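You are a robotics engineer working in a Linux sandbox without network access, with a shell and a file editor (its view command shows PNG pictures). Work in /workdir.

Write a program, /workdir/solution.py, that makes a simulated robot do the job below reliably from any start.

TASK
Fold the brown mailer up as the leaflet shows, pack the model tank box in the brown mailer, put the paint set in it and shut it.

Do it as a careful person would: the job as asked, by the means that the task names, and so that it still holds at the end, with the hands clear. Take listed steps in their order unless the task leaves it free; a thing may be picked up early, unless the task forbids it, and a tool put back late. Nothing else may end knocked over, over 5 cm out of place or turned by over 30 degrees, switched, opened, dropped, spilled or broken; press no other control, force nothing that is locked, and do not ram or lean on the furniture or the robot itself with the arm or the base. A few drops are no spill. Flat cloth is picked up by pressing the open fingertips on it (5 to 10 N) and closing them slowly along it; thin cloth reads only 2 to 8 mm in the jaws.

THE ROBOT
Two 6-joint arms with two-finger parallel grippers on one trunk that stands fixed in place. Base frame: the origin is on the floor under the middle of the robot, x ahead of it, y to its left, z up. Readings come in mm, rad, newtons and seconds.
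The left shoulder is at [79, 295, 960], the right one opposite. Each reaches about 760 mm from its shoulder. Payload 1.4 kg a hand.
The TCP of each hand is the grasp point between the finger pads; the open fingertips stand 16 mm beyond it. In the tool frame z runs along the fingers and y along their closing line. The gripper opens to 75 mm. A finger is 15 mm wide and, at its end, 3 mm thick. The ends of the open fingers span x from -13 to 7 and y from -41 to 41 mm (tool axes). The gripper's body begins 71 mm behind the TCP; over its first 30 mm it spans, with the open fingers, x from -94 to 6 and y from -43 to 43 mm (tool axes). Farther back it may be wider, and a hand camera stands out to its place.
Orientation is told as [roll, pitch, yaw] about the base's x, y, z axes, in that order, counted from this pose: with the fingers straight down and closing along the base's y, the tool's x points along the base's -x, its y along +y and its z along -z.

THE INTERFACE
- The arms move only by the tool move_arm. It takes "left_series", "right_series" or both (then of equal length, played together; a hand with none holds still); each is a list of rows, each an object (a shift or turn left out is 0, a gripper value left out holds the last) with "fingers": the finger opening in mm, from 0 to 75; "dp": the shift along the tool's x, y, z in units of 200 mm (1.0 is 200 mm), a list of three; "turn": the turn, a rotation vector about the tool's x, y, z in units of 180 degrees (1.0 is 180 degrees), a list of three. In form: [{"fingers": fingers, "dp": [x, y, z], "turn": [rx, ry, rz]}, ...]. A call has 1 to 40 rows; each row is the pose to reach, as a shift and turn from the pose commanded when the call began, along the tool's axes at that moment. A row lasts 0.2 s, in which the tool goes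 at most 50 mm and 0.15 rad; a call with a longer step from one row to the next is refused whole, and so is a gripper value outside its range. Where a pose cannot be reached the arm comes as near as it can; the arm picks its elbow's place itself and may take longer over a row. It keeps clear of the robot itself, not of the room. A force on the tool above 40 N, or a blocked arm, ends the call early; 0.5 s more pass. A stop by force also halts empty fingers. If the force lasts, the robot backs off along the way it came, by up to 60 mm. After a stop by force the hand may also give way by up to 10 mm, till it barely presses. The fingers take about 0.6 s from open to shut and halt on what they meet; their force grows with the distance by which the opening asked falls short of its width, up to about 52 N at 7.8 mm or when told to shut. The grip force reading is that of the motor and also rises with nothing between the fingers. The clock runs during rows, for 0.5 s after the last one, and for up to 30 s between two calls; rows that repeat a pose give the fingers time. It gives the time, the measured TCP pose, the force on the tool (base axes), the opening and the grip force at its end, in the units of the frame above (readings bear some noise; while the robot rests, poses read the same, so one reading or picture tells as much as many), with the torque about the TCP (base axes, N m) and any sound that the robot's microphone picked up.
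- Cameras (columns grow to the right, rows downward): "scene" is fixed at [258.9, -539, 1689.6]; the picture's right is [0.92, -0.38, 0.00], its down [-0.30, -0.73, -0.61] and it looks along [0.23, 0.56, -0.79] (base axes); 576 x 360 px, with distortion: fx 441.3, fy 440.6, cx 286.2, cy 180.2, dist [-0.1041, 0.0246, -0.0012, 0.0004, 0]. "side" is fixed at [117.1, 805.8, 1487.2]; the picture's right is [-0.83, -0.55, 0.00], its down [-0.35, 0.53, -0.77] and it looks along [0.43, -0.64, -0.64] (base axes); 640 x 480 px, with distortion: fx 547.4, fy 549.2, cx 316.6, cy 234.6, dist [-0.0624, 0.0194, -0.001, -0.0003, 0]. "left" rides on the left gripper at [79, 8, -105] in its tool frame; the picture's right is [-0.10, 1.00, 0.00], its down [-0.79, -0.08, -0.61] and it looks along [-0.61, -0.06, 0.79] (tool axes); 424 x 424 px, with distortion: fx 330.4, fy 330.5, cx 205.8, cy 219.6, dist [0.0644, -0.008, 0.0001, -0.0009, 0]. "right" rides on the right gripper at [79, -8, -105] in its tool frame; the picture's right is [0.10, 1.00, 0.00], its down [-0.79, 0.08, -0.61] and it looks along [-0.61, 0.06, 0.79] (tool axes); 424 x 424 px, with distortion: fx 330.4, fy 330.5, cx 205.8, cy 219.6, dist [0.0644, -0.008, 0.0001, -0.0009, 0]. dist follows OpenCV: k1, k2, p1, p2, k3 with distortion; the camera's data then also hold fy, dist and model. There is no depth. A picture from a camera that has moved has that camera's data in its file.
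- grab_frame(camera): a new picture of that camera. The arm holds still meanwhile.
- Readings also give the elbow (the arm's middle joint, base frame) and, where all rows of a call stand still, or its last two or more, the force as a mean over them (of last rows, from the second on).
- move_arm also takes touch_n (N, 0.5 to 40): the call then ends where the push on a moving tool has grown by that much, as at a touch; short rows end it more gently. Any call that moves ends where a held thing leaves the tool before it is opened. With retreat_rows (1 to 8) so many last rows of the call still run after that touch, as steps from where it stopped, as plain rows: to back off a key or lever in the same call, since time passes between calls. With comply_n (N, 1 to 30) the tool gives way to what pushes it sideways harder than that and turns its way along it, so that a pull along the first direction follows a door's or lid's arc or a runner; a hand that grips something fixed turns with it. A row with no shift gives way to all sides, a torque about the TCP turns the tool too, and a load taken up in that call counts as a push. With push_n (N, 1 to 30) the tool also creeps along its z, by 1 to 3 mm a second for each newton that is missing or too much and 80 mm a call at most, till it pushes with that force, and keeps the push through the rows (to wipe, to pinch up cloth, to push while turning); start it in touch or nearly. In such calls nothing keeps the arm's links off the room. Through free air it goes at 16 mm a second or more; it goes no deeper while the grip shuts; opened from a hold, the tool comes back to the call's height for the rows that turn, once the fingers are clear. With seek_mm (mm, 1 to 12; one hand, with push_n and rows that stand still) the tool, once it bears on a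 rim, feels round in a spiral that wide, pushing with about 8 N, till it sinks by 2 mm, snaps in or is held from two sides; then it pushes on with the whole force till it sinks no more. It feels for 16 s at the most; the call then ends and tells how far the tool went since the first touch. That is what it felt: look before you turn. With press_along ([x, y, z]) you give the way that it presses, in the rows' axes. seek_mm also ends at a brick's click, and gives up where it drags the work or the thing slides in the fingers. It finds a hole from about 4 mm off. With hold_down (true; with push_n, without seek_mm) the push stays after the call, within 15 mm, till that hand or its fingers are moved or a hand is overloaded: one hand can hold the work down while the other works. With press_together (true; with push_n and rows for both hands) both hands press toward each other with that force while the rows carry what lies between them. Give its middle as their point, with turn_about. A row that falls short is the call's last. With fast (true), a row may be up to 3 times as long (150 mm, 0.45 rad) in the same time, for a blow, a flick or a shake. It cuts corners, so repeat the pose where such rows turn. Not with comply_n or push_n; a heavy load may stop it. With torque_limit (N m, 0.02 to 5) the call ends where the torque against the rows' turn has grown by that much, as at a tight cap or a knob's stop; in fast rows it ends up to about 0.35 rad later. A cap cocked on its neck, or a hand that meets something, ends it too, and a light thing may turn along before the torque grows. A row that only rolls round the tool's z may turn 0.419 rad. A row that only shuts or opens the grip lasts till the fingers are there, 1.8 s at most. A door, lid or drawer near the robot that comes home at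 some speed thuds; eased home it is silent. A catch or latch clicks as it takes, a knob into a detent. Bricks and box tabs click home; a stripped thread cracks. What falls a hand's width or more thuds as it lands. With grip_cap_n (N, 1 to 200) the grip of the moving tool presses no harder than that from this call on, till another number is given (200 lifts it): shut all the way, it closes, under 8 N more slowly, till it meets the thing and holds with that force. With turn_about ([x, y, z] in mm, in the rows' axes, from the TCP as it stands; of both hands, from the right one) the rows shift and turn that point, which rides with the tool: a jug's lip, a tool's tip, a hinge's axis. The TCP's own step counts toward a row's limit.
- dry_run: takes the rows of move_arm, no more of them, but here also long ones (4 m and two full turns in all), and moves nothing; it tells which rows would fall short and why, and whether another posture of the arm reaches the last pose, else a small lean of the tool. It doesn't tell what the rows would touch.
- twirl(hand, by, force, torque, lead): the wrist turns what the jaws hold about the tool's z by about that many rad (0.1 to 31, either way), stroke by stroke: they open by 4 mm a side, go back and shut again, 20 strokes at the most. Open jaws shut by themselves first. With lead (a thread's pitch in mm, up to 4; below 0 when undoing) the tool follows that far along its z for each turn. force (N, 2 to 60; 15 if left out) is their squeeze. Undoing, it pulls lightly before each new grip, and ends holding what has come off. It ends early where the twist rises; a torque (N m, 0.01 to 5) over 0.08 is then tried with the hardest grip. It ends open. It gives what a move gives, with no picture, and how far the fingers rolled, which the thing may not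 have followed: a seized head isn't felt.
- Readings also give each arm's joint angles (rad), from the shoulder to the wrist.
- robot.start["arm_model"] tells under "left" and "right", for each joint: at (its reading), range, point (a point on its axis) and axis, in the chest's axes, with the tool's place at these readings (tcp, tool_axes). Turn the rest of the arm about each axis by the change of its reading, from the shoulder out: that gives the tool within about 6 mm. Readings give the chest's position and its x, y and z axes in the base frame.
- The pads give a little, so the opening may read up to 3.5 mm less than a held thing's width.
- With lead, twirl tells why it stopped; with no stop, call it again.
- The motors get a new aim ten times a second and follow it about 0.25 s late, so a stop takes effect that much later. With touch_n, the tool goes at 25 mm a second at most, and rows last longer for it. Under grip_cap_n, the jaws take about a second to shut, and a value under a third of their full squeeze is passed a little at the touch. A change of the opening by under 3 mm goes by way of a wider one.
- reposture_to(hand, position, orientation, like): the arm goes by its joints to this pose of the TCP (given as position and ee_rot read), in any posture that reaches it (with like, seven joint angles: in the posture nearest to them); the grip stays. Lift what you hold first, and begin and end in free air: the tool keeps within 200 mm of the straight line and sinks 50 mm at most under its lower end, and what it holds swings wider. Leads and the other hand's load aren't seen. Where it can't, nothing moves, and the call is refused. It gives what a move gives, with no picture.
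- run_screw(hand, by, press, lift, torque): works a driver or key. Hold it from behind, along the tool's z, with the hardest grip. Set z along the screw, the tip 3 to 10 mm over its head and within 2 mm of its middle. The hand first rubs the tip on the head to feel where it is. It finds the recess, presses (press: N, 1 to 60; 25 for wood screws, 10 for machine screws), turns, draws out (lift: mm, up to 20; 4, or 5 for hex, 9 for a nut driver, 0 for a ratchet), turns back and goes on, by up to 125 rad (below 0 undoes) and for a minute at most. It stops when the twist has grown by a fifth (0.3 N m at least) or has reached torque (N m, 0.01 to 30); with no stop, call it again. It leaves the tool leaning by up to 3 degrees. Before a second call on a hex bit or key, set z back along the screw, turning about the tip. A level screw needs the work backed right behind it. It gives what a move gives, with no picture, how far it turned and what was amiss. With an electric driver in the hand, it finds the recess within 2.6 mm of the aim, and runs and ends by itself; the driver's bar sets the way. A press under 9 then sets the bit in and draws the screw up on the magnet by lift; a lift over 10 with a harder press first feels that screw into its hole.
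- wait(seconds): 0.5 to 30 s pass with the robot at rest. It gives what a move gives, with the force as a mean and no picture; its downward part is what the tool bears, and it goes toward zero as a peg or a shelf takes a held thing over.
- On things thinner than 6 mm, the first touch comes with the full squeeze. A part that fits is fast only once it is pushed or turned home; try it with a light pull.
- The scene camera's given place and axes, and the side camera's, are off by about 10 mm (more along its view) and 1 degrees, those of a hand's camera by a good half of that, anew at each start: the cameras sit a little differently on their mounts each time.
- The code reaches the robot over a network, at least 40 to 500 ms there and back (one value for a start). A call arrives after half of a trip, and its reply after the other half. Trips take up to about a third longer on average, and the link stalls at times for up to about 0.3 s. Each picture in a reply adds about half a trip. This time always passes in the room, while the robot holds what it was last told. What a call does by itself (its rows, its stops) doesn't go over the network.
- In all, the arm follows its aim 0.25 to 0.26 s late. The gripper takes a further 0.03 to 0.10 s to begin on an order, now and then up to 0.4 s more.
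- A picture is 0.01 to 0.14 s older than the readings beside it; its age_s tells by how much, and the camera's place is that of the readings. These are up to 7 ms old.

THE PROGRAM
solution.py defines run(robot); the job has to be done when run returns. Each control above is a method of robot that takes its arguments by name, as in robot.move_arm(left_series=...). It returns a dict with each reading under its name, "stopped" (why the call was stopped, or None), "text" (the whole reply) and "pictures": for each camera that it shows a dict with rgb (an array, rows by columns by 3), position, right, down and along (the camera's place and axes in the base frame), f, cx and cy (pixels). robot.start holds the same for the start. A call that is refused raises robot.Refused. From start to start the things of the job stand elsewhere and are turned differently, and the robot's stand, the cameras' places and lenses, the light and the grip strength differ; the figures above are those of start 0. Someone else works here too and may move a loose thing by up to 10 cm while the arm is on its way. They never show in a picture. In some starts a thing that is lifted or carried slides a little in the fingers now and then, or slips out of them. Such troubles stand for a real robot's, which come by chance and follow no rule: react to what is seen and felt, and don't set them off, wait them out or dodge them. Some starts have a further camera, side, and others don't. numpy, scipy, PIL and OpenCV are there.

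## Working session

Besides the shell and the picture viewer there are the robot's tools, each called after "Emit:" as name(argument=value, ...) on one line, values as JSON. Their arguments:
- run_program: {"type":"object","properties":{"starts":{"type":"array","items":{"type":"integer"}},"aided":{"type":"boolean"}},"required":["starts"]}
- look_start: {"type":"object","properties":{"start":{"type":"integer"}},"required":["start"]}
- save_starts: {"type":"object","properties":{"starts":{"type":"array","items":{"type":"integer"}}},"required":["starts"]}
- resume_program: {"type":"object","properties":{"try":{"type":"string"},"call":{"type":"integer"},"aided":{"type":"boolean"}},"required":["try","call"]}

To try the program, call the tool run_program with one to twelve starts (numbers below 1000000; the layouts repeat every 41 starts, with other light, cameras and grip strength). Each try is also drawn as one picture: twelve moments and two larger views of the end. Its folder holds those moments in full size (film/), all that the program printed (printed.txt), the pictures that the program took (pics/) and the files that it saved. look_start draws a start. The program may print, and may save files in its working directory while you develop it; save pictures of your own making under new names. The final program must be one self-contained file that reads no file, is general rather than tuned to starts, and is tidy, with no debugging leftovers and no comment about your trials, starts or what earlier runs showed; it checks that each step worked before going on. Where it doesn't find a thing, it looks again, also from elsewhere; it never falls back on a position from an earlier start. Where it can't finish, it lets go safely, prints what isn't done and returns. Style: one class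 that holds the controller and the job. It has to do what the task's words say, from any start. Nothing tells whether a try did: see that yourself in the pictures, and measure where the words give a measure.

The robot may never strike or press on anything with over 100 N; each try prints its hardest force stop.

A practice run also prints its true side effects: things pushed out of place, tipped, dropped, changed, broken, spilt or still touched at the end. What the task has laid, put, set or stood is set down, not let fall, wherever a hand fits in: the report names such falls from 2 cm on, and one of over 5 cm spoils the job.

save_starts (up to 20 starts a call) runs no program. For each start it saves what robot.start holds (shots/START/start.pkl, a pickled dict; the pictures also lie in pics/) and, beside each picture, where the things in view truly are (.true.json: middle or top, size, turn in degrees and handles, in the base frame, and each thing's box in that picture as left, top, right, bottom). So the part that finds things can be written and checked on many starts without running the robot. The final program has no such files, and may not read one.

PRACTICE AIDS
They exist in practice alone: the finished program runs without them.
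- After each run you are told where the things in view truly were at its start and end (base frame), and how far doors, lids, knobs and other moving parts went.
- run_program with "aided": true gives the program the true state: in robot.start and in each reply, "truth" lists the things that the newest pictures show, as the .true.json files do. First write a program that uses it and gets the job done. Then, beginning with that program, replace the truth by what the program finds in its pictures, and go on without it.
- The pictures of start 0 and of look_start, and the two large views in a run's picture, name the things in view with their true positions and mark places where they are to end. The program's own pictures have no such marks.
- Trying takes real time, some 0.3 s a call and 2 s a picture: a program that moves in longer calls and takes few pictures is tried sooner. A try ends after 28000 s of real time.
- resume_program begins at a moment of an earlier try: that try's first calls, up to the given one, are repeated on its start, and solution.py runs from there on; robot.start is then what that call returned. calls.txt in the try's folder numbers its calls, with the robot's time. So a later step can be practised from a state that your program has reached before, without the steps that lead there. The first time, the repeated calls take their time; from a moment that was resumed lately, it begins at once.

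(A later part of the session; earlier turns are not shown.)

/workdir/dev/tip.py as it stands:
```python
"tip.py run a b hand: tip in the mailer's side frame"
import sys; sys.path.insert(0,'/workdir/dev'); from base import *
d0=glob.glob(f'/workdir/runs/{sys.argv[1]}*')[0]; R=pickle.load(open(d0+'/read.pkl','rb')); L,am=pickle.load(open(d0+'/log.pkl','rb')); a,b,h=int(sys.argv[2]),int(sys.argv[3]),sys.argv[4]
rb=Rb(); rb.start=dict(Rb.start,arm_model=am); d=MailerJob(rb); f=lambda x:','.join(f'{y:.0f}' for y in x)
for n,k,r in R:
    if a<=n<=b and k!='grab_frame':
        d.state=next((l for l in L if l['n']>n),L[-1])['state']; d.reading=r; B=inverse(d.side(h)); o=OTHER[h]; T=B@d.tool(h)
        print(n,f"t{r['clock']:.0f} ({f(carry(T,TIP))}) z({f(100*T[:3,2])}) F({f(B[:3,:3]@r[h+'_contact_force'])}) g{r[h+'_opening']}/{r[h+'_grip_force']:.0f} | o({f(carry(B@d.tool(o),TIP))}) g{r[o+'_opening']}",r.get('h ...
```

View /tmp/m.png

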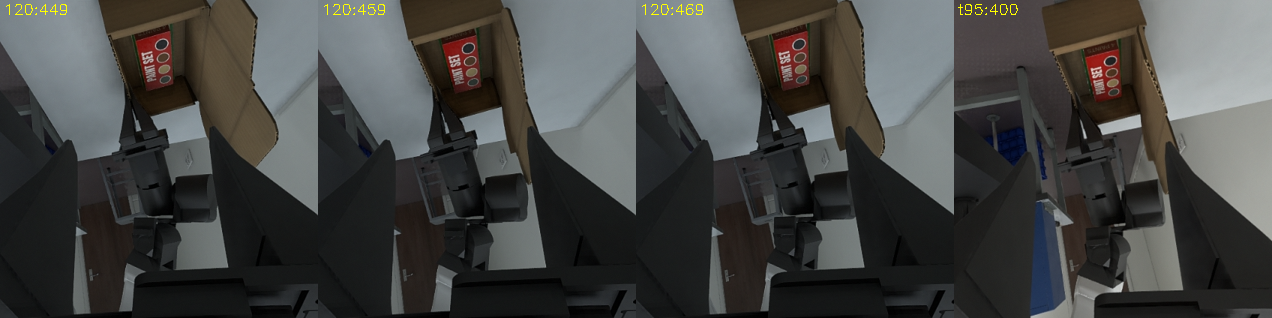

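```bash
cd /workdir; sed -n '/def fold_wing/,/def hold_side/p' dev/src_068/f_shut.py; grep -h -E "close_wing.*(lw|rw)=" runs/068*/log.txt | grep "lid=" | sed -E 's/\[[0-9]+ t[0-9]+\] close_wing //' | tr '\n' '|'; echo; python dev/tip.py 069_start103 441 448 left; python dev/tip.py 069_start103 472 478 right;  python dev/tip.py 069_start120 500 508 right; python dev/tip.py 069_start87 493 501 right
```

```text
    def fold_wing(self, hand):
        """One fingertip sweeps the lid's wing round from behind, the other one backs the lid, and they pinch it flat."""
        base, name, lid = self.side(hand), hand + " wing", self.fold("lid")
        start, rotation = self.fold(name), self.tilted(0, 62)

        def sweeping(degrees, force=0, lean=0, clear=0, shift=(0, 0, 0)):
            point, onward = self.outside(hand, name, 121, 158, clear + 3 * max(0, polar(degrees)[0]), {name: degrees, "lid": lid + lean})
            return self.spot(base, point + shift, rotation, 54, (-2, 27, 15.3), force * onward)

        def pinching(degrees, clear, force=0, opening=None):
            point = self.outside(hand, name, 122, 163, 0, {name: degrees})[0]
            gap = self.outside(hand, "lid", 0, 163, clear, {})[0][1] - point[1]
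            return self.spot(base, point, rotation, gap if opening is None else opening, (-2, gap / 2, 15.3), -force * U)

        self.travel(**{hand: sweeping(start, clear=14, shift=(25, 0, 15))})
        self.move(pace=12, **{hand: sweeping(start, clear=14)})
        self.settle(hand)
        sweep = [(10, 0.7, 5), (25, 1.5, 11), (45, 1.8, 11), (65, 2.2, 8), (85, 2.6, 2)]
        self.move(pace=10, **{hand: [sweeping(start)] + [sweeping(*row) for row in sweep if row[0] > start + 5]})
        self.move(pace=8, rest=1, **{hand: [pinching(*row) for row in ((100, 13, 2.8), (114, 7, 3), (128, 2, 2.7), (143, 1, 2.2), (157, 1, 1.5))]})
        self.move(cap=18, rest=5, **{hand: pinching(172, 1, 0, 0)})
        self.move(pace=10, cap=200, **{hand: [pinching(150, 2), pinching(125, 8), pinching(100, 14),
                                              sweeping(85, clear=22)]})
        self.expect(name, 92, 10)

    def hold_side(self, hand):
l q72 e(4,-1,1) lid=1 lw=2|l q70 e(1,-5,0) lid=-0 lw=86|r q67 e(4,1,1) lid=2 rw=4|r q64 e(4,8,2) lid=4 rw=20|r q64 e(5,5,0) lid=-2 rw=72|r q63 e(3,6,2) lid=1 lw=98/91 rw=81|r q65 lid=1 lw=101/91 rw=76|r q61 e(3,6,1) tilt1 lid=1 lw=99/91 rw=33|r q59 e(-1,4,1) tilt1 front=92/86 lid=3 lw=98/91 rw=79|r q53 e(-3,7,1) tilt1 front=94/85 back=74/83 lid=8/1 rw=91|l q67 lid=1 lw=3|l q58 lid=-3 lw=30|l q64 tilt1 lid=-2 lw=76|l q63 e(-1,-4,-1) tilt2 lid=-0 lo=80/90 lw=79|l q62 lid=-0 lw=94|r q65 lid=3 lbe=80/89 rw=4|r q62 e(-2,3,2) tilt1 lid=-1 lbe=80/89 lw=112/101 rw=70|r q64 e(-1,4,1) tilt1 lid=-0 lbe=80/89 lw=109/101 rw=75|r q59 e(-2,4,1) tilt2 lid=1 lbe=80/89 lw=110/101 rw=77|r q68 e(0,4,1) lid=1 lfe=83/89 lbe=80/89 lw=109/101 rw=98|l q66 lid=1 lw=2|l q61 lid=-2 lw=91|r q59 lid=2 lbe=77/90 lw=85/93 rw=4|r q51 e(-1,3,2) tilt1 lid=-2 lfe=96/89 lbe=77/90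 lw=86/93 rw=70|r q58 e(-1,4,1) tilt1 lid=-2 lfe=100/89 lbe=78/90 rw=75|r q57 e(-1,5,2) tilt1 lid=-1 lfe=103/89 lbe=78/89 rw=78|r q55 lid=-0 lfe=107/89 lbe=78/90 lw=80/93 rw=79|r q53 e(-3,4,3) lid=-2 lfe=108/89 lbe=78/90 lw=74/93 rw=78|r q54 e(-1,4,2) tilt1 lid=-0 lfe=108/89 lbe=78/89 lw=72/93 rw=79|r q37 e(-5,10,0) tilt2 front=94/83 lid=-2 lfe=105/89 lbe=78/89 lw=72/93 rw=29|r q-21 e(46,6,-2) tilt2 lid=46 lfe=107/89 lbe=79/89 lw=70/93 rw=97|r q50 e(-1,-1,3) tilt2 lid=-1 lfe=103/89 lbe=78/89 lw=72/93 ro=80/90 rw=80|r q56 e(-1,2,2) lid=-2 lfe=103/89 lbe=77/90 lw=62/93 rw=86|
441 t905 (142,106,122) z(-88,-0,-47) F(-0,-1,1) g53.8/0 | o(-33,-55,25) g2.2 
442 t906 (117,106,109) z(-88,-0,-47) F(1,0,2) g53.8/0 | o(-33,-55,25) g2.2 
443 t907 (116,107,110) z(-88,-0,-47) F(0,-1,-2) g53.8/0 | o(-33,-55,25) g2.2 
444 t910 (86,48,111) z(-88,1,-48) F(2,4,-3) g54.0/0 | o(-33,-55,25) g2.2 
445 t913 (37,48,113) z(-88,-2,-47) F(2,-3,1) g20.7/0 | o(-34,-55,25) g2.2 
446 t915 (34,53,111) z(-88,-2,-47) F(1,-1,2) g8.1/21 | o(-34,-55,24) g2.2 
447 t918 (116,29,111) z(-88,0,-47) F(-2,-1,-2) g74.7/0 | o(-34,-55,24) g2.2 
448 t921 (166,-41,225) z(-55,15,-82) F(0,-0,-2) g74.7/0 | o(-34,-55,24) g2.2 
472 t961 (143,107,124) z(-88,-0,-47) F(0,-0,1) g54.2/0 | o(-32,-53,28) g2.4 
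473 t962 (117,106,110) z(-88,0,-47) F(1,1,2) g54.2/0 | o(-32,-53,28) g2.4 
474 t966 (87,50,111) z(-87,1,-48) F(3,5,-0) g54.0/0 | o(-32,-53,28) g2.4 
475 t968 (37,48,111) z(-88,-2,-47) F(2,-3,1) g20.9/0 | o(-33,-53,28) g2.4 
476 t970 (35,54,110) z(-88,-2,-48) F(2,-1,1) g8.4/23 | o(-33,-53,28) g2.4 
477 t973 (116,30,111) z(-88,-0,-47) F(0,3,-1) g74.6/0 | o(-33,-53,28) g2.4 
478 t976 (164,-40,226) z(-55,15,-82) F(2,-2,-3) g74.6/0 | o(-33,-53,28) g2.4 
500 t893 (143,94,128) z(-88,-0,-47) F(-1,1,1) g54.2/0 | o(-29,-52,28) g2.3 
501 t894 (117,94,114) z(-89,-1,-47) F(1,0,1) g54.2/0 | o(-29,-52,28) g2.3 
502 t895 (118,93,111) z(-88,-0,-47) F(0,1,1) g54.2/0 | o(-29,-52,28) g2.3 
503 t896 (118,93,112) z(-88,-0,-47) F(1,-1,-2) g54.2/0 | o(-29,-52,28) g2.3 
504 t898 (81,37,109) z(-88,1,-47) F(2,4,-1) g53.9/0 | o(-29,-52,28) g2.3 
505 t901 (36,43,111) z(-88,-0,-47) F(3,-2,1) g21.2/1 | o(-29,-52,28) g2.3 
506 t903 (34,48,110) z(-88,-0,-47) F(2,-1,1) g7.8/31 | o(-29,-52,28) g2.3 
507 t906 (115,19,113) z(-88,1,-47) F(-2,-0,-2) g74.5/0 | o(-29,-53,28) g2.3 
508 t908 (165,-40,226) z(-54,15,-83) F(-0,1,-2) g74.5/0 | o(-29,-53,28) g2.3 
493 t1013 (142,96,123) z(-88,-0,-47) F(-0,-0,1) g53.9/0 | o(-34,-53,26) g2.2 
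494 t1014 (117,94,108) z(-88,-0,-47) F(1,2,-1) g53.9/0 | o(-34,-53,26) g2.2 
495 t1015 (116,94,111) z(-88,-0,-47) F(1,1,-2) g53.9/0 | o(-34,-53,26) g2.2 
496 t1016 (117,98,114) z(-88,0,-47) F(-0,-1,-2) g53.9/0 | o(-34,-53,26) g2.2 
497 t1020 (81,37,110) z(-88,1,-47) F(3,4,-3) g54.1/0 | o(-34,-53,26) g2.2 
498 t1022 (35,40,110) z(-88,-1,-47) F(1,-2,1) g20.9/0 | o(-34,-53,26) g2.2 
499 t1024 (33,45,109) z(-88,-1,-48) F(1,-2,1) g8.6/23 | o(-34,-54,26) g2.2 
500 t1027 (116,15,109) z(-88,-1,-47) F(-3,-4,1) g74.6/0 | o(-34,-54,26) g2.2 
501 t1029 (163,-40,227) z(-55,15,-82) F(-0,1,-1) g74.6/0 | o(-34,-54,26) g2.2 
```

```bash
cd /workdir; wc -l src/*.py dev/*.py; cat src/a_head.py
```

```text
   156 src/a_head.py
   315 src/b_arm.py
    84 src/c_model.py
    88 src/d_find.py
   221 src/d_see.py
   335 src/e_job.py
    99 src/e_look.py
   101 src/f_pack.py
   111 src/f_shut.py
   296 src/g_steps.py
     4 src/z_tail.py
    13 dev/all.py
     8 dev/base.py
    33 dev/cal.py
    30 dev/cal2.py
     2 dev/common.py
    61 dev/common_cheat.py
    53 dev/common_old.py
   242 dev/common_old2.py
   280 dev/e1.py
    25 dev/e10.py
    16 dev/e2.py
    14 dev/e3.py
    25 dev/e4.py
    24 dev/e5.py
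    33 dev/e6.py
    31 dev/e7.py
    31 dev/e8.py
    22 dev/e9.py
     7 dev/ed.py
    24 dev/fing.py
    45 dev/fitc.py
    65 dev/flat.py
    19 dev/geom.py
   105 dev/harness.py
    86 dev/harness_cheat.py
    27 dev/kin.py
    98 dev/lib0.py
     8 dev/mk.py
    30 dev/mock.py
    14 dev/mont.py
     9 dev/pic.py
     6 dev/rd.py
    19 dev/rect.py
    34 dev/rect2.py
    37 dev/s1.py
     7 dev/s10.py
    28 dev/s11.py
    17 dev/s12.py
    16 dev/s13.py
    17 dev/s14.py
    13 dev/s15.py
     7 dev/s16.py
    10 dev/s17.py
    43 dev/s18.py
     8 dev/s19.py
     9 dev/s2.py
     7 dev/s20.py
     9 dev/s21.py
    13 dev/s22.py
    12 dev/s23.py
    20 dev/s24.py
    10 dev/s25.py
    13 dev/s26.py
    14 dev/s27.py
    14 dev/s28.py
     6 dev/s29.py
    22 dev/s3.py
    19 dev/s30.py
    23 dev/s31.py
    28 dev/s32.py
    11 dev/s33.py
    20 dev/s34.py
    13 dev/s35.py
    16 dev/s4.py
    11 dev/s40.py
     9 dev/s41.py
    12 dev/s42.py
     8 dev/s5.py
    10 dev/s6.py
    15 dev/s7.py
     7 dev/s8.py
    16 dev/s9.py
    14 dev/scan.py
    17 dev/survey.py
     1 dev/t1.py
     7 dev/t2.py
     8 dev/tip.py
    16 dev/top.py
     8 dev/tr.py
    29 dev/vis.py
     5 dev/zoom.py
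  4024 total
"""Folds the mailer blank, packs the tank box and the paint set in it and shuts it.

Mailer frame: u to the right, v towards the lid, z up from the underside of the base (mm).
Hand poses are written for the right hand in that frame and mirrored for the left one.
"""
import re
from collections import namedtuple
from functools import partial

import cv2
import numpy as np
from scipy.ndimage import gaussian_filter, gaussian_filter1d, map_coordinates
from scipy.optimize import least_squares
from scipy.spatial.transform import Rotation

HANDS = ("left", "right")
SIDE = {"left": -1, "right": 1}
OTHER = {"left": "right", "right": "left"}
U, V, Z = np.eye(3)
TABLE = 750.0
CARD = 3.0
DOWN = np.diag([-1.0, 1.0, -1.0])               # the tool's axes at zero roll, pitch and yaw
JOINTS = [0, 1, 3, 4, 5, 6]
STIFFNESS = np.array([72.0, 68.0, 67.0, 11.5, 12.0, 10.0])      # N m / rad
SLACK = np.radians([0.18, 0.68, 0.40, 0.27, 0.34, 0.30])        # by which a joint trails its aim
FLEX = np.radians([0.0, 0.08, 0.15, 0.45, 0.0, 0.0])            # per N m, unseen by the readings
TIP = np.array([0.0, 0.0, 15.5])
POINT = np.array([5.0, 0.0, 15.3])              # the fingertips' leading corner
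WALL = 60.3
WING = 29.0                                     # the most that the wing is bent while it serves as a handle

# Right half of the blank: name, parent, point on the crease, direction across it, outline.
# The outline runs anticlockwise from one end of the crease to the other.
PANELS = [
    ("front", "base", (0, -51.5), (0, -1), [(-86.5, -51.5), (-86.5, -111.8), (86.5, -111.8), (86.5, -51.5)]),
    ("back", "base", (0, 51.5), (0, 1), [(86.5, 51.5), (86.5, 112.4), (-86.5, 112.4), (-86.5, 51.5)]),
    ("lid", "back", (0, 112.4), (0, 1), [(77.2, 112.4), (77.2, 212.1), (-77.2, 212.1), (-77.2, 112.4)]),
    ("tuck", "lid", (0, 212.1), (0, 1), [(73, 212.1), (73, 250), (70.5, 259), (64, 265.4), (55, 268), (-55, 268),
                                         (-64, 265.4), (-70.5, 259), (-73, 250), (-73, 212.1)]),
    ("front ear", "front", (85, -80), (1, 0), [(85, -110), (109, -108.5), (133, -94), (133, -58), (130, -55), (85, -54.5)]),
    ("back ear", "back", (85, 80), (1, 0), [(85, 54.5), (130, 55), (133, 58), (133, 94), (109, 108.5), (85, 110)]),
    ("outer", "base", (88.3, 0), (1, 0), [(88.3, -53), (149.4, -53), (149.4, 53), (88.3, 53)]),
    ("top", "outer", (149.4, 0), (1, 0), [(149.4, -49.2), (156.1, -49.2), (156.1, 49.2), (149.4, 49.2)]),
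    ("inner", "top", (156.1, 0), (1, 0), [(156.1, -49), (216, -46), (216, 46), (156.1, 49)]),
    ("wing", "lid", (77.2, 160), (1, 0), [(77.2, 115), (90, 117.8), (100, 122.7), (110.3, 130.6), (120.3, 141.7),
                                          (130.2, 157), (130, 187.5), (77.2, 206.5)]),
]
# The angles that the folds may pass through; a side's three creases spring back together.
COURSES = {"front": {"front": (0, 100)}, "back": {"back": (0, 100)}, "lid": {"lid": (-25, 50)}, "tuck": {"tuck": (-15, 125)},
           "closure": {"lid": (-15, 55, 62, 93), "tuck": (56, 57, 115, 88)}}
for _hand in HANDS:
    COURSES.update({f"{_hand} {name}": {f"{_hand} {name}": (-40, 115)} for name in ("front ear", "back ear", "wing")})
    COURSES[f"{_hand} side"] = {f"{_hand} outer": (0, 47, 90), f"{_hand} top": (0, 37, 82), f"{_hand} inner": (0, 66, 98)}

TANK, PAINTS = "model tank box", "paint set"
SIZE = {TANK: np.array([125.0, 54.0, 21.0]), PAINTS: np.array([100.0, 44.0, 17.0])}
PACKER = {TANK: "left", PAINTS: "right"}
BASE = [(-88.3, -51.5), (88.3, -51.5), (88.3, 51.5), (-88.3, 51.5)]

# Layout of the estimated state: joint zeros, camera mounts, the mailer's pose, its folds, one picture's own error.
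ZERO = {"left": slice(0, 6), "right": slice(6, 12)}
MOUNT = {"left": slice(12, 18), "right": slice(18, 24), "scene": slice(24, 30), "side": slice(30, 36)}
POSE, FOLDS, WOBBLE = slice(36, 42), slice(42, 58), slice(58, 64)
UNCALIBRATED = np.r_[[0.04] * 12, ([0.012] * 3 + [5, 5, 8]) * 2, ([0.02] * 3 + [10, 10, 15]) * 2, [1e-4] * 28]

# Middles and half sizes of the robot's platform and of its shoulders.
BODY = [((0, 0, 840), (172, 450, 25)), ((65, 300, 930), (55, 55, 90)), ((65, -300, 930), (55, 55, 90))]

CELL = 5.0
CELLS = np.stack(np.meshgrid(np.arange(0, 950, CELL), np.arange(-600, 700, CELL), [TABLE], indexing="ij"), -1)[:, :, 0]

OUTLINE, STEP, GROOVE = range(3)                # card before something else, card before card, a flat crease

Carried = namedtuple("Carried", "name held origin pitch")
Edges = namedtuple("Edges", "numbers kinds points pixels normals")
Spot = namedtuple("Spot", "pose opening wrench")
Panel = namedtuple("Panel", "name parent pivot axis outline normals limits")


class Trouble(Exception):
    """A step did not go as planned."""


def turn(axis, degrees):
    return cv2.Rodrigues(np.radians(degrees) * np.asarray(axis, float))[0]


def frame(rotation=np.eye(3), position=(0, 0, 0)):
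    pose = np.eye(4)
    pose[:3, :3], pose[:3, 3] = rotation, position
    return pose


def screw(x):
    return frame(cv2.Rodrigues(np.array(x[:3], float))[0], x[3:6])


def rotvec(rotation):
    return Rotation.from_matrix(rotation).as_rotvec()


def carry(pose, points):
    return np.asarray(points, float) @ pose[:3, :3].T + pose[:3, 3]


def inverse(pose):
    return frame(pose[:3, :3].T, -pose[:3, :3].T @ pose[:3, 3])


def unit(vectors):
    vectors = np.asarray(vectors, float)
    return vectors / (np.linalg.norm(vectors, axis=-1, keepdims=True) + 1e-12)


def dot(first, second):
    return (first * second).sum(-1)


def polar(degrees):
    return np.cos(np.radians(degrees)), np.sin(np.radians(degrees))


def near_pad(gap):
    """The tip of the pad on the -v side of a hand whose camera is towards +u."""
    return POINT + (0, gap / 2, 0)


def far_pad(gap):
    return POINT - (0, gap / 2, 0)


class MailerJob:
    def __init__(self, robot):
        self.robot = robot
        self.reading = robot.start
        self.arms = {hand: self.arm_model(hand) for hand in HANDS}
        self.aim = {hand: self.read_pose(hand) for hand in HANDS}
        self.joints = {hand: self.read_joints(hand) for hand in HANDS}
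        self.drift = {hand: np.zeros(6) for hand in HANDS}
        self.wrench = {hand: np.zeros(6) for hand in HANDS}
        self.opening = {hand: 75.0 for hand in HANDS}
        self.panels = self.cut_panels()
        self.index = {panel.name: k for k, panel in enumerate(self.panels)}
        self.marks = self.edge_marks()
        self.state = np.zeros(64)
        self.spread = np.diag(UNCALIBRATED ** 2)
        self.cameras = [camera for camera in ("scene", "side") if camera in robot.start["pictures"]]
        self.edge, self.lane = 0.0, 0.0
        self.obstacles = []
        self.things = {}
        self.load = {hand: np.zeros((0, 4)) for hand in HANDS}
        self.carried = {}
        self.known = np.zeros(16)
        self.white = {}
        self.clicked, self.latched, self.taken = set(), set(), set()
        self.unsure = set()
```

```bash
cd /workdir; cat src/b_arm.py
```

```text
    # ------------------------------------------------------------------ the arms

    def arm_model(self, hand):
        model, start = self.robot.start["arm_model"][hand], self.robot.start
        chest = frame(np.array(start["chest axes"], float).T, start["chest position"])
        tool = frame(Rotation.from_matrix(np.array(model["tool_axes"]).T).as_matrix(), model["tcp"])
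        return {"axes": unit(np.array(model["axis"])[JOINTS] @ chest[:3, :3].T),
                "points": carry(chest, np.array(model["point"])[JOINTS]), "tool": chest @ tool,
                "at": np.array(model["at"])[JOINTS], "range": np.array(model["range"])[JOINTS]}

    def read_pose(self, hand):
        rotation = Rotation.from_euler("xyz", self.reading[hand + "_ee_rot"]).as_matrix() @ DOWN
        return frame(rotation, self.reading[hand + "_position"])

    def read_joints(self, hand):
        return np.array(self.reading[hand + "_joint angles"], float)[JOINTS]

    def chain(self, hand, joints):
        """The tool's pose and each joint's axis and place, by the robot's own model."""
        arm, link, axes, points = self.arms[hand], np.eye(4), [], []
        for axis, point, angle in zip(arm["axes"], arm["points"], joints - arm["at"]):
            axes.append(link[:3, :3] @ axis)
            points.append(carry(link, point))
            rotation = cv2.Rodrigues(axis * angle)[0]
            link = link @ frame(rotation, point - rotation @ point)
        return link @ arm["tool"], np.array(axes), np.array(points)

    def true_chain(self, hand, joints):
        """As chain, with the calibrated joint zeros and the sag under the arm's weight."""
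        tool, axes, points = self.chain(hand, joints)
        weights = np.array([[1, 1, 0, 0, 0, 0], [1, 1, 1, 0, 0, 0], [1] * 6]) * np.array([[0.012], [0.008], [0.008]])
        levers = np.array([points[2], points[3], carry(tool, (-40, 0, -140))])[:, None] - points
        load = ((levers[..., 0] * axes[:, 1] - levers[..., 1] * axes[:, 0]) * weights).sum(0)
        return self.chain(hand, joints + self.state[ZERO[hand]] + FLEX * load)

    def tool(self, hand):
        return self.true_chain(hand, self.read_joints(hand))[0]

    def solve(self, hand, pose, joints=None):
        """Joint readings that truly bring the tool to the pose, and their least margin to a joint's end."""
        if joints is None:
            bearing = SIDE[hand] * np.arctan2(*(pose[:2, 3] - self.arms[hand]["points"][0, :2])[::-1])
            roll = SIDE[hand] * np.arctan2(pose[1, 0] + pose[0, 1], pose[1, 1] - pose[0, 0])
            joints = np.array([bearing, 0.4, 1.6, 1.0, 1.57, (bearing + roll + np.pi) % (2 * np.pi) - np.pi])
        for _ in range(40):
            tool, axes, points = self.true_chain(hand, joints)
            error = np.r_[pose[:3, 3] - tool[:3, 3], 200 * rotvec(pose[:3, :3] @ tool[:3, :3].T)]
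            if np.linalg.norm(error) < 0.05:
                ends = self.arms[hand]["range"]
                return joints, min((joints - ends[:, 0]).min(), (ends[:, 1] - joints).min())
            jacobian = np.vstack([np.cross(axes, tool[:3, 3] - points).T, 200 * axes.T])
            step = np.linalg.solve(jacobian.T @ jacobian + 10 * np.eye(6), jacobian.T @ error)
            joints = joints + step / max(1.0, np.abs(step).max() / 0.4)
        return joints, -1.0

    def reach(self, hand, pose, joints=None):
        """As solve; if the pose lies a little beyond the arm's range, the fingertips keep their place and the hand leans."""
        found, margin = self.solve(hand, pose, joints)
        if margin > 0.03:
            return found

        def miss(joints):
            tool = self.true_chain(hand, joints)[0]
            return np.r_[carry(tool, TIP) - carry(pose, TIP), 20 * rotvec(tool[:3, :3] @ pose[:3, :3].T)]

        ends = self.arms[hand]["range"].T + [[0.03], [-0.03]]
        nearest = least_squares(miss, np.clip(found if joints is None else joints, *ends), bounds=ends)
        if np.linalg.norm(nearest.fun) > 5:
            raise Trouble(f"the {hand} hand cannot reach {np.round(pose[:3, 3])}")
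        return nearest.x

    @staticmethod
    def spot(base, point, rotation, opening, at=TIP, push=(0, 0, 0)):
        """The hand with its point `at` on `point`, pushing there; given in the frame `base`, which may be a mirrored one."""
        axes, lever = base[:3, :3], rotation @ np.asarray(at, float)
        pose = frame(axes @ rotation @ np.diag([1.0, np.sign(np.linalg.det(axes)), 1.0]), carry(base, point - lever))
        force = axes @ np.asarray(push, float)
        return Spot(pose, opening, np.r_[force, np.cross(axes @ lever, force) / 1000])

    def here(self, hand, shift=(0, 0, 0), opening=None):
        """Where the hand is meant to be now, shifted along the base's axes."""
        pose = frame(position=shift) @ self.true_chain(hand, self.joints[hand])[0]
        return Spot(pose, self.opening[hand] if opening is None else opening, np.zeros(6))

    def move(self, pace=30.0, rest=0, cap=None, **paths):
        """Takes the hands through their spots in straight lines, by up to `pace` mm a row."""
        paths = {hand: [path] if isinstance(path, Spot) else path for hand, path in paths.items()}
        last = {hand: self.here(hand)._replace(wrench=self.wrench[hand]) for hand in paths}
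        joints = {hand: self.joints[hand] for hand in paths}
        tracks = {hand: [] for hand in paths}
        for k in range(max(map(len, paths.values()))):
            goal = {hand: path[min(k, len(path) - 1)] for hand, path in paths.items()}
            steps = {hand: inverse(last[hand].pose) @ goal[hand].pose for hand in paths}
            count = int(max(max(np.linalg.norm(step[:3, 3]) / pace, np.linalg.norm(rotvec(step[:3, :3])) / 0.12,
                                np.linalg.norm((goal[hand].wrench - last[hand].wrench)[:3]) / 8)
                            for hand, step in steps.items())) + 1
            for hand, step in steps.items():
                for part in np.arange(1, count + 1) / count:
                    pose = last[hand].pose @ screw(part * np.r_[rotvec(step[:3, :3]), step[:3, 3]])
                    joints[hand] = self.reach(hand, pose, joints[hand])
                    wrench = (1 - part) * last[hand].wrench + part * goal[hand].wrench
                    tracks[hand].append((joints[hand], goal[hand].opening, wrench))
            last = goal
        self.play({hand: track + track[-1:] * rest for hand, track in tracks.items()}, cap)

    def land(self, hand, goal):
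        """Sets the hand down on the spot first and only then loads it; gives by how much higher it came to rest."""
        self.move(pace=8, rest=1, **{hand: Spot(frame(position=-4 * Z) @ goal.pose, goal.opening, np.zeros(6))})
        rise = float(np.clip(self.tool(hand)[2, 3] - goal.pose[2, 3], -4, 4))
        parts = np.linspace(0, 1, int(np.linalg.norm(goal.wrench[:3]) / 2.5) + 2)[1:]
        self.move(rest=1, **{hand: [Spot(frame(position=rise * Z) @ goal.pose, goal.opening, part * goal.wrench) for part in parts]})
        if self.tool(hand)[2, 3] < goal.pose[2, 3] - 9:
            raise Trouble(f"the {hand} hand found nothing to press on")
        return rise

    def leave(self, hand, *path, pace=15):
        """Unloads the hand where it is, and only then moves it away."""
        self.move(pace=pace, **{hand: [self.here(hand)] * 2 + list(path)})

    def play(self, tracks, cap=None):
        """Runs joint tracks, aiming beyond them by what the joints' friction and the wanted push take up."""
        aims = {}
        for hand, track in tracks.items():
            before, drift, aims[hand] = self.joints[hand], self.drift[hand], []
            for joints, opening, wrench in track:
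                drift = np.clip(drift + 3 * (joints - before), -SLACK, SLACK)
                tool, axes, points = self.chain(hand, joints)
                torques = np.cross(axes, tool[:3, 3] - points) @ wrench[:3] / 1000 + axes @ wrench[3:]
                ends = self.arms[hand]["range"]
                aim = np.clip(joints + drift + torques / STIFFNESS, ends[:, 0] + 0.012, ends[:, 1] - 0.012)
                aims[hand].append(self.chain(hand, aim)[0])
                before = joints
            self.joints[hand], self.opening[hand], self.wrench[hand] = track[-1]
            self.drift[hand] = drift
        self.play_rows([{hand: (aims[hand][k], tracks[hand][k][1]) for hand in tracks} for k in range(len(track))], cap)

    def play_rows(self, aims, cap, tries=4):
        """Cuts the way through the aims (pose and opening for each hand) into rows and calls of the allowed length."""
        rows, last = [], self.aim
        for aim in aims:
            steps = {hand: inverse(last[hand]) @ pose for hand, (pose, _) in aim.items()}
            steps = {hand: np.r_[rotvec(step[:3, :3]), step[:3, 3]] for hand, step in steps.items()}
            count = int(max(max(np.linalg.norm(s[:3]) / 0.148, np.linalg.norm(s[3:]) / 49.5) for s in steps.values())) + 1
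            rows += [{hand: (last[hand] @ screw(steps[hand] * n / count), aim[hand][1]) for hand in aim}
                     for n in range(1, count + 1)]
            last = {hand: pose for hand, (pose, _) in aim.items()}
        for first in range(0, len(rows), 40):
            self.send(rows[first:first + 40], cap, tries)

    def send(self, rows, cap, tries=4):
        orders = {} if cap is None else {"grip_cap_n": cap}
        for hand in rows[0]:
            steps = [(inverse(self.aim[hand]) @ row[hand][0], row[hand][1]) for row in rows]
            orders[hand + "_series"] = [{"fingers": float(opening), "dp": (step[:3, 3] / 200).tolist(),
                                         "turn": (rotvec(step[:3, :3]) / np.pi).tolist()} for step, opening in steps]
        self.reading = self.robot.move_arm(**orders)
        cause, text = self.reading["stopped"], self.reading["text"]
        if "click" in (self.reading.get("heard") or ""):
            self.clicked.update(rows[0])
        done = int(re.search(r"row (\d+)", cause + " row 1")[1]) if cause else len(rows)
        self.aim.update({hand: pose for hand, (pose, _) in rows[done - 1].items()})
        self.unsure.update(hand for hand in rows[0] if cause or f"{hand} hand out of reach" in text)
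        short = [float(mm) + 100 * float(rad) for mm, rad in re.findall(r"short by ([\d.]+) mm and ([\d.]+) rad", text)]
        if not cause and max(short, default=0) < 15:
            return
        for hand in [hand for hand in HANDS if f"{hand} hand" in (cause or "")] or rows[0]:
            self.aim[hand] = self.read_pose(hand)
        if cause and "left the tool" in cause and tries:
            return self.play_rows(rows[done - 1:], cap, tries - 1)
        for hand in rows[0]:
            self.joints[hand], self.drift[hand], self.wrench[hand] = self.read_joints(hand), np.zeros(6), np.zeros(6)
        raise Trouble(f"a move was cut short: {cause or 'a pose was out of reach'}")

    def anchor(self, hand):
        """After a stop the robot's aim is not known exactly; gives it anew, absolutely, once the hand is in free air."""
        aim, off = self.aim[hand], self.chain(hand, self.joints[hand])[0][:3, 3] - self.read_pose(hand)[:3, 3]
        if hand in self.unsure or np.linalg.norm(off) > 7:
            angles = Rotation.from_matrix(aim[:3, :3] @ DOWN).as_euler("xyz")
            try:
                self.reading = self.robot.reposture_to(hand=hand, position=aim[:3, 3].tolist(), orientation=angles.tolist(),
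                                                       like=self.reading[hand + "_joint angles"])
                self.unsure.discard(hand)
            except self.robot.Refused:
                pass

    def settle(self, *hands):
        """Nudges hands in free air until they are within a millimetre or so of where they are meant to be."""
        for _ in range(2):
            tracks = {}
            for hand in hands:
                wanted, joints = self.joints[hand], self.read_joints(hand)
                miss = self.chain(hand, wanted)[0][:3, 3] - self.chain(hand, joints)[0][:3, 3]
                if np.linalg.norm(miss) > 1.3:
                    error, lead = wanted - joints, self.drift[hand] + wanted - joints
                    lead = np.where(lead * error > 0, np.maximum(abs(lead), 0.7 * SLACK), SLACK) * np.sign(error)
                    tracks[hand] = np.where(abs(error) > 0.001, lead, self.drift[hand])
            if not tracks:
                return
            self.drift.update(tracks)
            self.send([{hand: (self.chain(hand, self.joints[hand] + lead)[0], self.opening[hand])
                        for hand, lead in tracks.items()}], None)

    def grip(self, hand, opening, cap=None, rest=0):
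        self.play({hand: [(self.joints[hand], opening, self.wrench[hand])] * (1 + rest)}, cap)
        return self.reading[hand + "_opening"]

    # ------------------------------------------------------------------ keeping clear

    @staticmethod
    def hull(hand, opening):
        """Balls (x, y, z, radius) in tool axes that make up the hand."""
        rows = [(14, -3, 1.5), (5, -11, 2.5), (-4, -18, 3), (-16, -25, 4), (-30, -33, 5.5), (-45, -45, 7.5), (-62, -70, 10)]
        balls = [(x, side * (opening / 2 + r), z, r) for z, far, r in rows for side in (-1, 1)
                 for x in np.linspace(far, 7 - r, 2 + int(-far / 12))]
        balls += [(x, y, -86, 15) for x in np.linspace(-79, -9, 5) for y in (-28, -9, 9, 28)]
        balls += [(-44, 0, z, 35) for z in (-130, -160, -190)]
        balls += [(x, -8 * SIDE[hand], -105, r) for x, r in ((15, 12), (35, 12), (55, 12), (82, 24))]
        return np.array(balls, float)

    def balls(self, hand, joints, opening):
        """The hand, wrist and forearm as balls in the base frame."""
        tool, axes, points = self.true_chain(hand, joints)
        hull = np.vstack([self.load[hand], self.hull(hand, opening)])
        wrist = points[4] - axes[4] * ((points[4] - points[3]) @ axes[4])
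        arm = [np.r_[wrist + axes[4] * d, 35] for d in (-67, -33, 0, 33, 67)] + [np.r_[points[3], 54]]
        arm += [np.r_[points[3] + (points[2] - points[3]) * part, 32] for part in np.linspace(0.2, 1, 6)]
        return np.vstack([np.c_[carry(tool, hull[:, :3]), hull[:, 3]], arm])

    def card_gaps(self, balls):
        """For each panel, how far the nearest ball is from it."""
        gaps = []
        for panel, pose in zip(self.panels, self.panel_poses()):
            local = carry(inverse(pose), balls[:, :3])
            beside = np.maximum((local[:, :2] @ panel.normals.T - panel.limits).max(1), 0)
            gaps.append((np.hypot(beside, local[:, 2] - CARD / 2) - balls[:, 3]).min() - CARD / 2)
        return np.array(gaps)

    def room_gap(self, balls):
        """How far the balls are from the robot's own body and from the things that stand about."""
        gaps = []
        things = [(pose @ frame(position=SIZE[name] * Z / 2), SIZE[name] / 2) for name, pose in self.things.items()]
        for pose, half in self.obstacles + things + [(frame(position=middle), half) for middle, half in BODY]:
            beyond = np.maximum(np.abs(carry(inverse(pose), balls[:, :3])) - half, 0)
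            gaps.append((np.linalg.norm(beyond, axis=1) - balls[:, 3]).min())
        return min(gaps)

    @staticmethod
    def arm_gap(one, two):
        return (np.linalg.norm(one[:, None, :3] - two[:, :3], axis=2) - one[:, 3:] - two[:, 3]).min()

    def gaps(self, hand, joints, opening):
        balls, other = self.balls(hand, joints, opening), OTHER[hand]
        return np.array([(balls[:, 2] - balls[:, 3]).min() - TABLE, self.card_gaps(balls).min(), self.room_gap(balls),
                         self.arm_gap(balls, self.balls(other, self.joints[other], self.opening[other]))])

    def route(self, hand, goal):
        """A joint track to the goal that keeps clear of everything: straight if it can be, else by way of higher poses."""
        start, end = self.joints[hand], self.reach(hand, goal.pose)
        openings = (self.opening[hand], goal.opening)
        ends = [self.gaps(hand, joints, opening) for joints, opening in zip((start, end), openings)]

        def lifted(joints, rise, back):
            pose = self.true_chain(hand, joints)[0]
            inward = unit((self.arms[hand]["points"][0] - pose[:3, 3]) * (1, 1, 0))
            found, margin = self.solve(hand, frame(position=rise * Z + back * inward) @ pose, joints)
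            return np.clip(found, *(self.arms[hand]["range"].T + [[0.08], [-0.08]])) if margin > -0.8 else None

        def beside(joints):
            base = self.side(hand)
            behind = carry(inverse(base), self.true_chain(hand, joints)[0][:3, 3])[1] > 80
            found, margin = self.solve(hand, self.spot(base, (245, 150, 180) if behind else (215, -5, 180), self.tilted(0, 10), 0).pose)
            return found if margin > 0.08 else None

        def leg(first, second):
            reach = np.linalg.norm(self.chain(hand, second)[0][:3, 3] - self.chain(hand, first)[0][:3, 3])
            return list(np.linspace(first, second, int(max(reach / 40, np.abs(second - first).max() / 0.12)) + 2)[1:])

        best = (-np.inf, None)
        detours = [(0, 0), (40, 0), (80, 20), (60, 80), (130, 40), (110, 120), (200, 100), (180, 180), (250, 60)]
        for n, (rise, back) in enumerate(detours + detours[:4]):
            vias = [lifted(joints, rise, back) for joints in (start, end)] if rise else []
            if n >= len(detours):
                vias[1:1] = [beside(joints) for joints in (start, end)]
            stops = [start] + [via for via in vias if via is not None] + [end]
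            track = sum((leg(a, b) for a, b in zip(stops, stops[1:])), [])
            places = np.array([self.chain(hand, joints)[0][:3, 3] for joints in [start] + track])
            slack = np.inf
            for joints, place in zip(track, places[1:]):
                away = np.linalg.norm(place - places[[0, -1]], axis=1)
                wanted = np.minimum(22, np.min([gap - 3 + 0.15 * d for gap, d in zip(ends, away)], axis=0))
                slack = min(slack, (self.gaps(hand, joints, goal.opening) - wanted).min())
                if slack < best[0]:
                    break
            if slack > best[0]:
                best = (slack, track)
            if slack >= 0:
                break
        if best[0] < -12:
            raise Trouble(f"the {hand} hand finds no clear way")
        return [(joints, goal.opening, np.zeros(6)) for joints in best[1]]

    def travel(self, **goals):
        """Takes the hands through free air to their goals, together where they stay apart."""
        tracks = {hand: self.route(hand, goal) for hand, goal in goals.items()}
        count = max(map(len, tracks.values()))
        tracks = {hand: track + track[-1:] * (count - len(track)) for hand, track in tracks.items()}
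        if len(tracks) == 2 and min(self.arm_gap(self.balls("left", *a[:2]), self.balls("right", *b[:2]))
                                    for a, b in zip(tracks["left"], tracks["right"])) < 20:
            for hand, goal in goals.items():
                self.travel(**{hand: goal})
        else:
            self.play({hand: track + track[-1:] for hand, track in tracks.items()})
            for hand in goals:
                self.anchor(hand)
```

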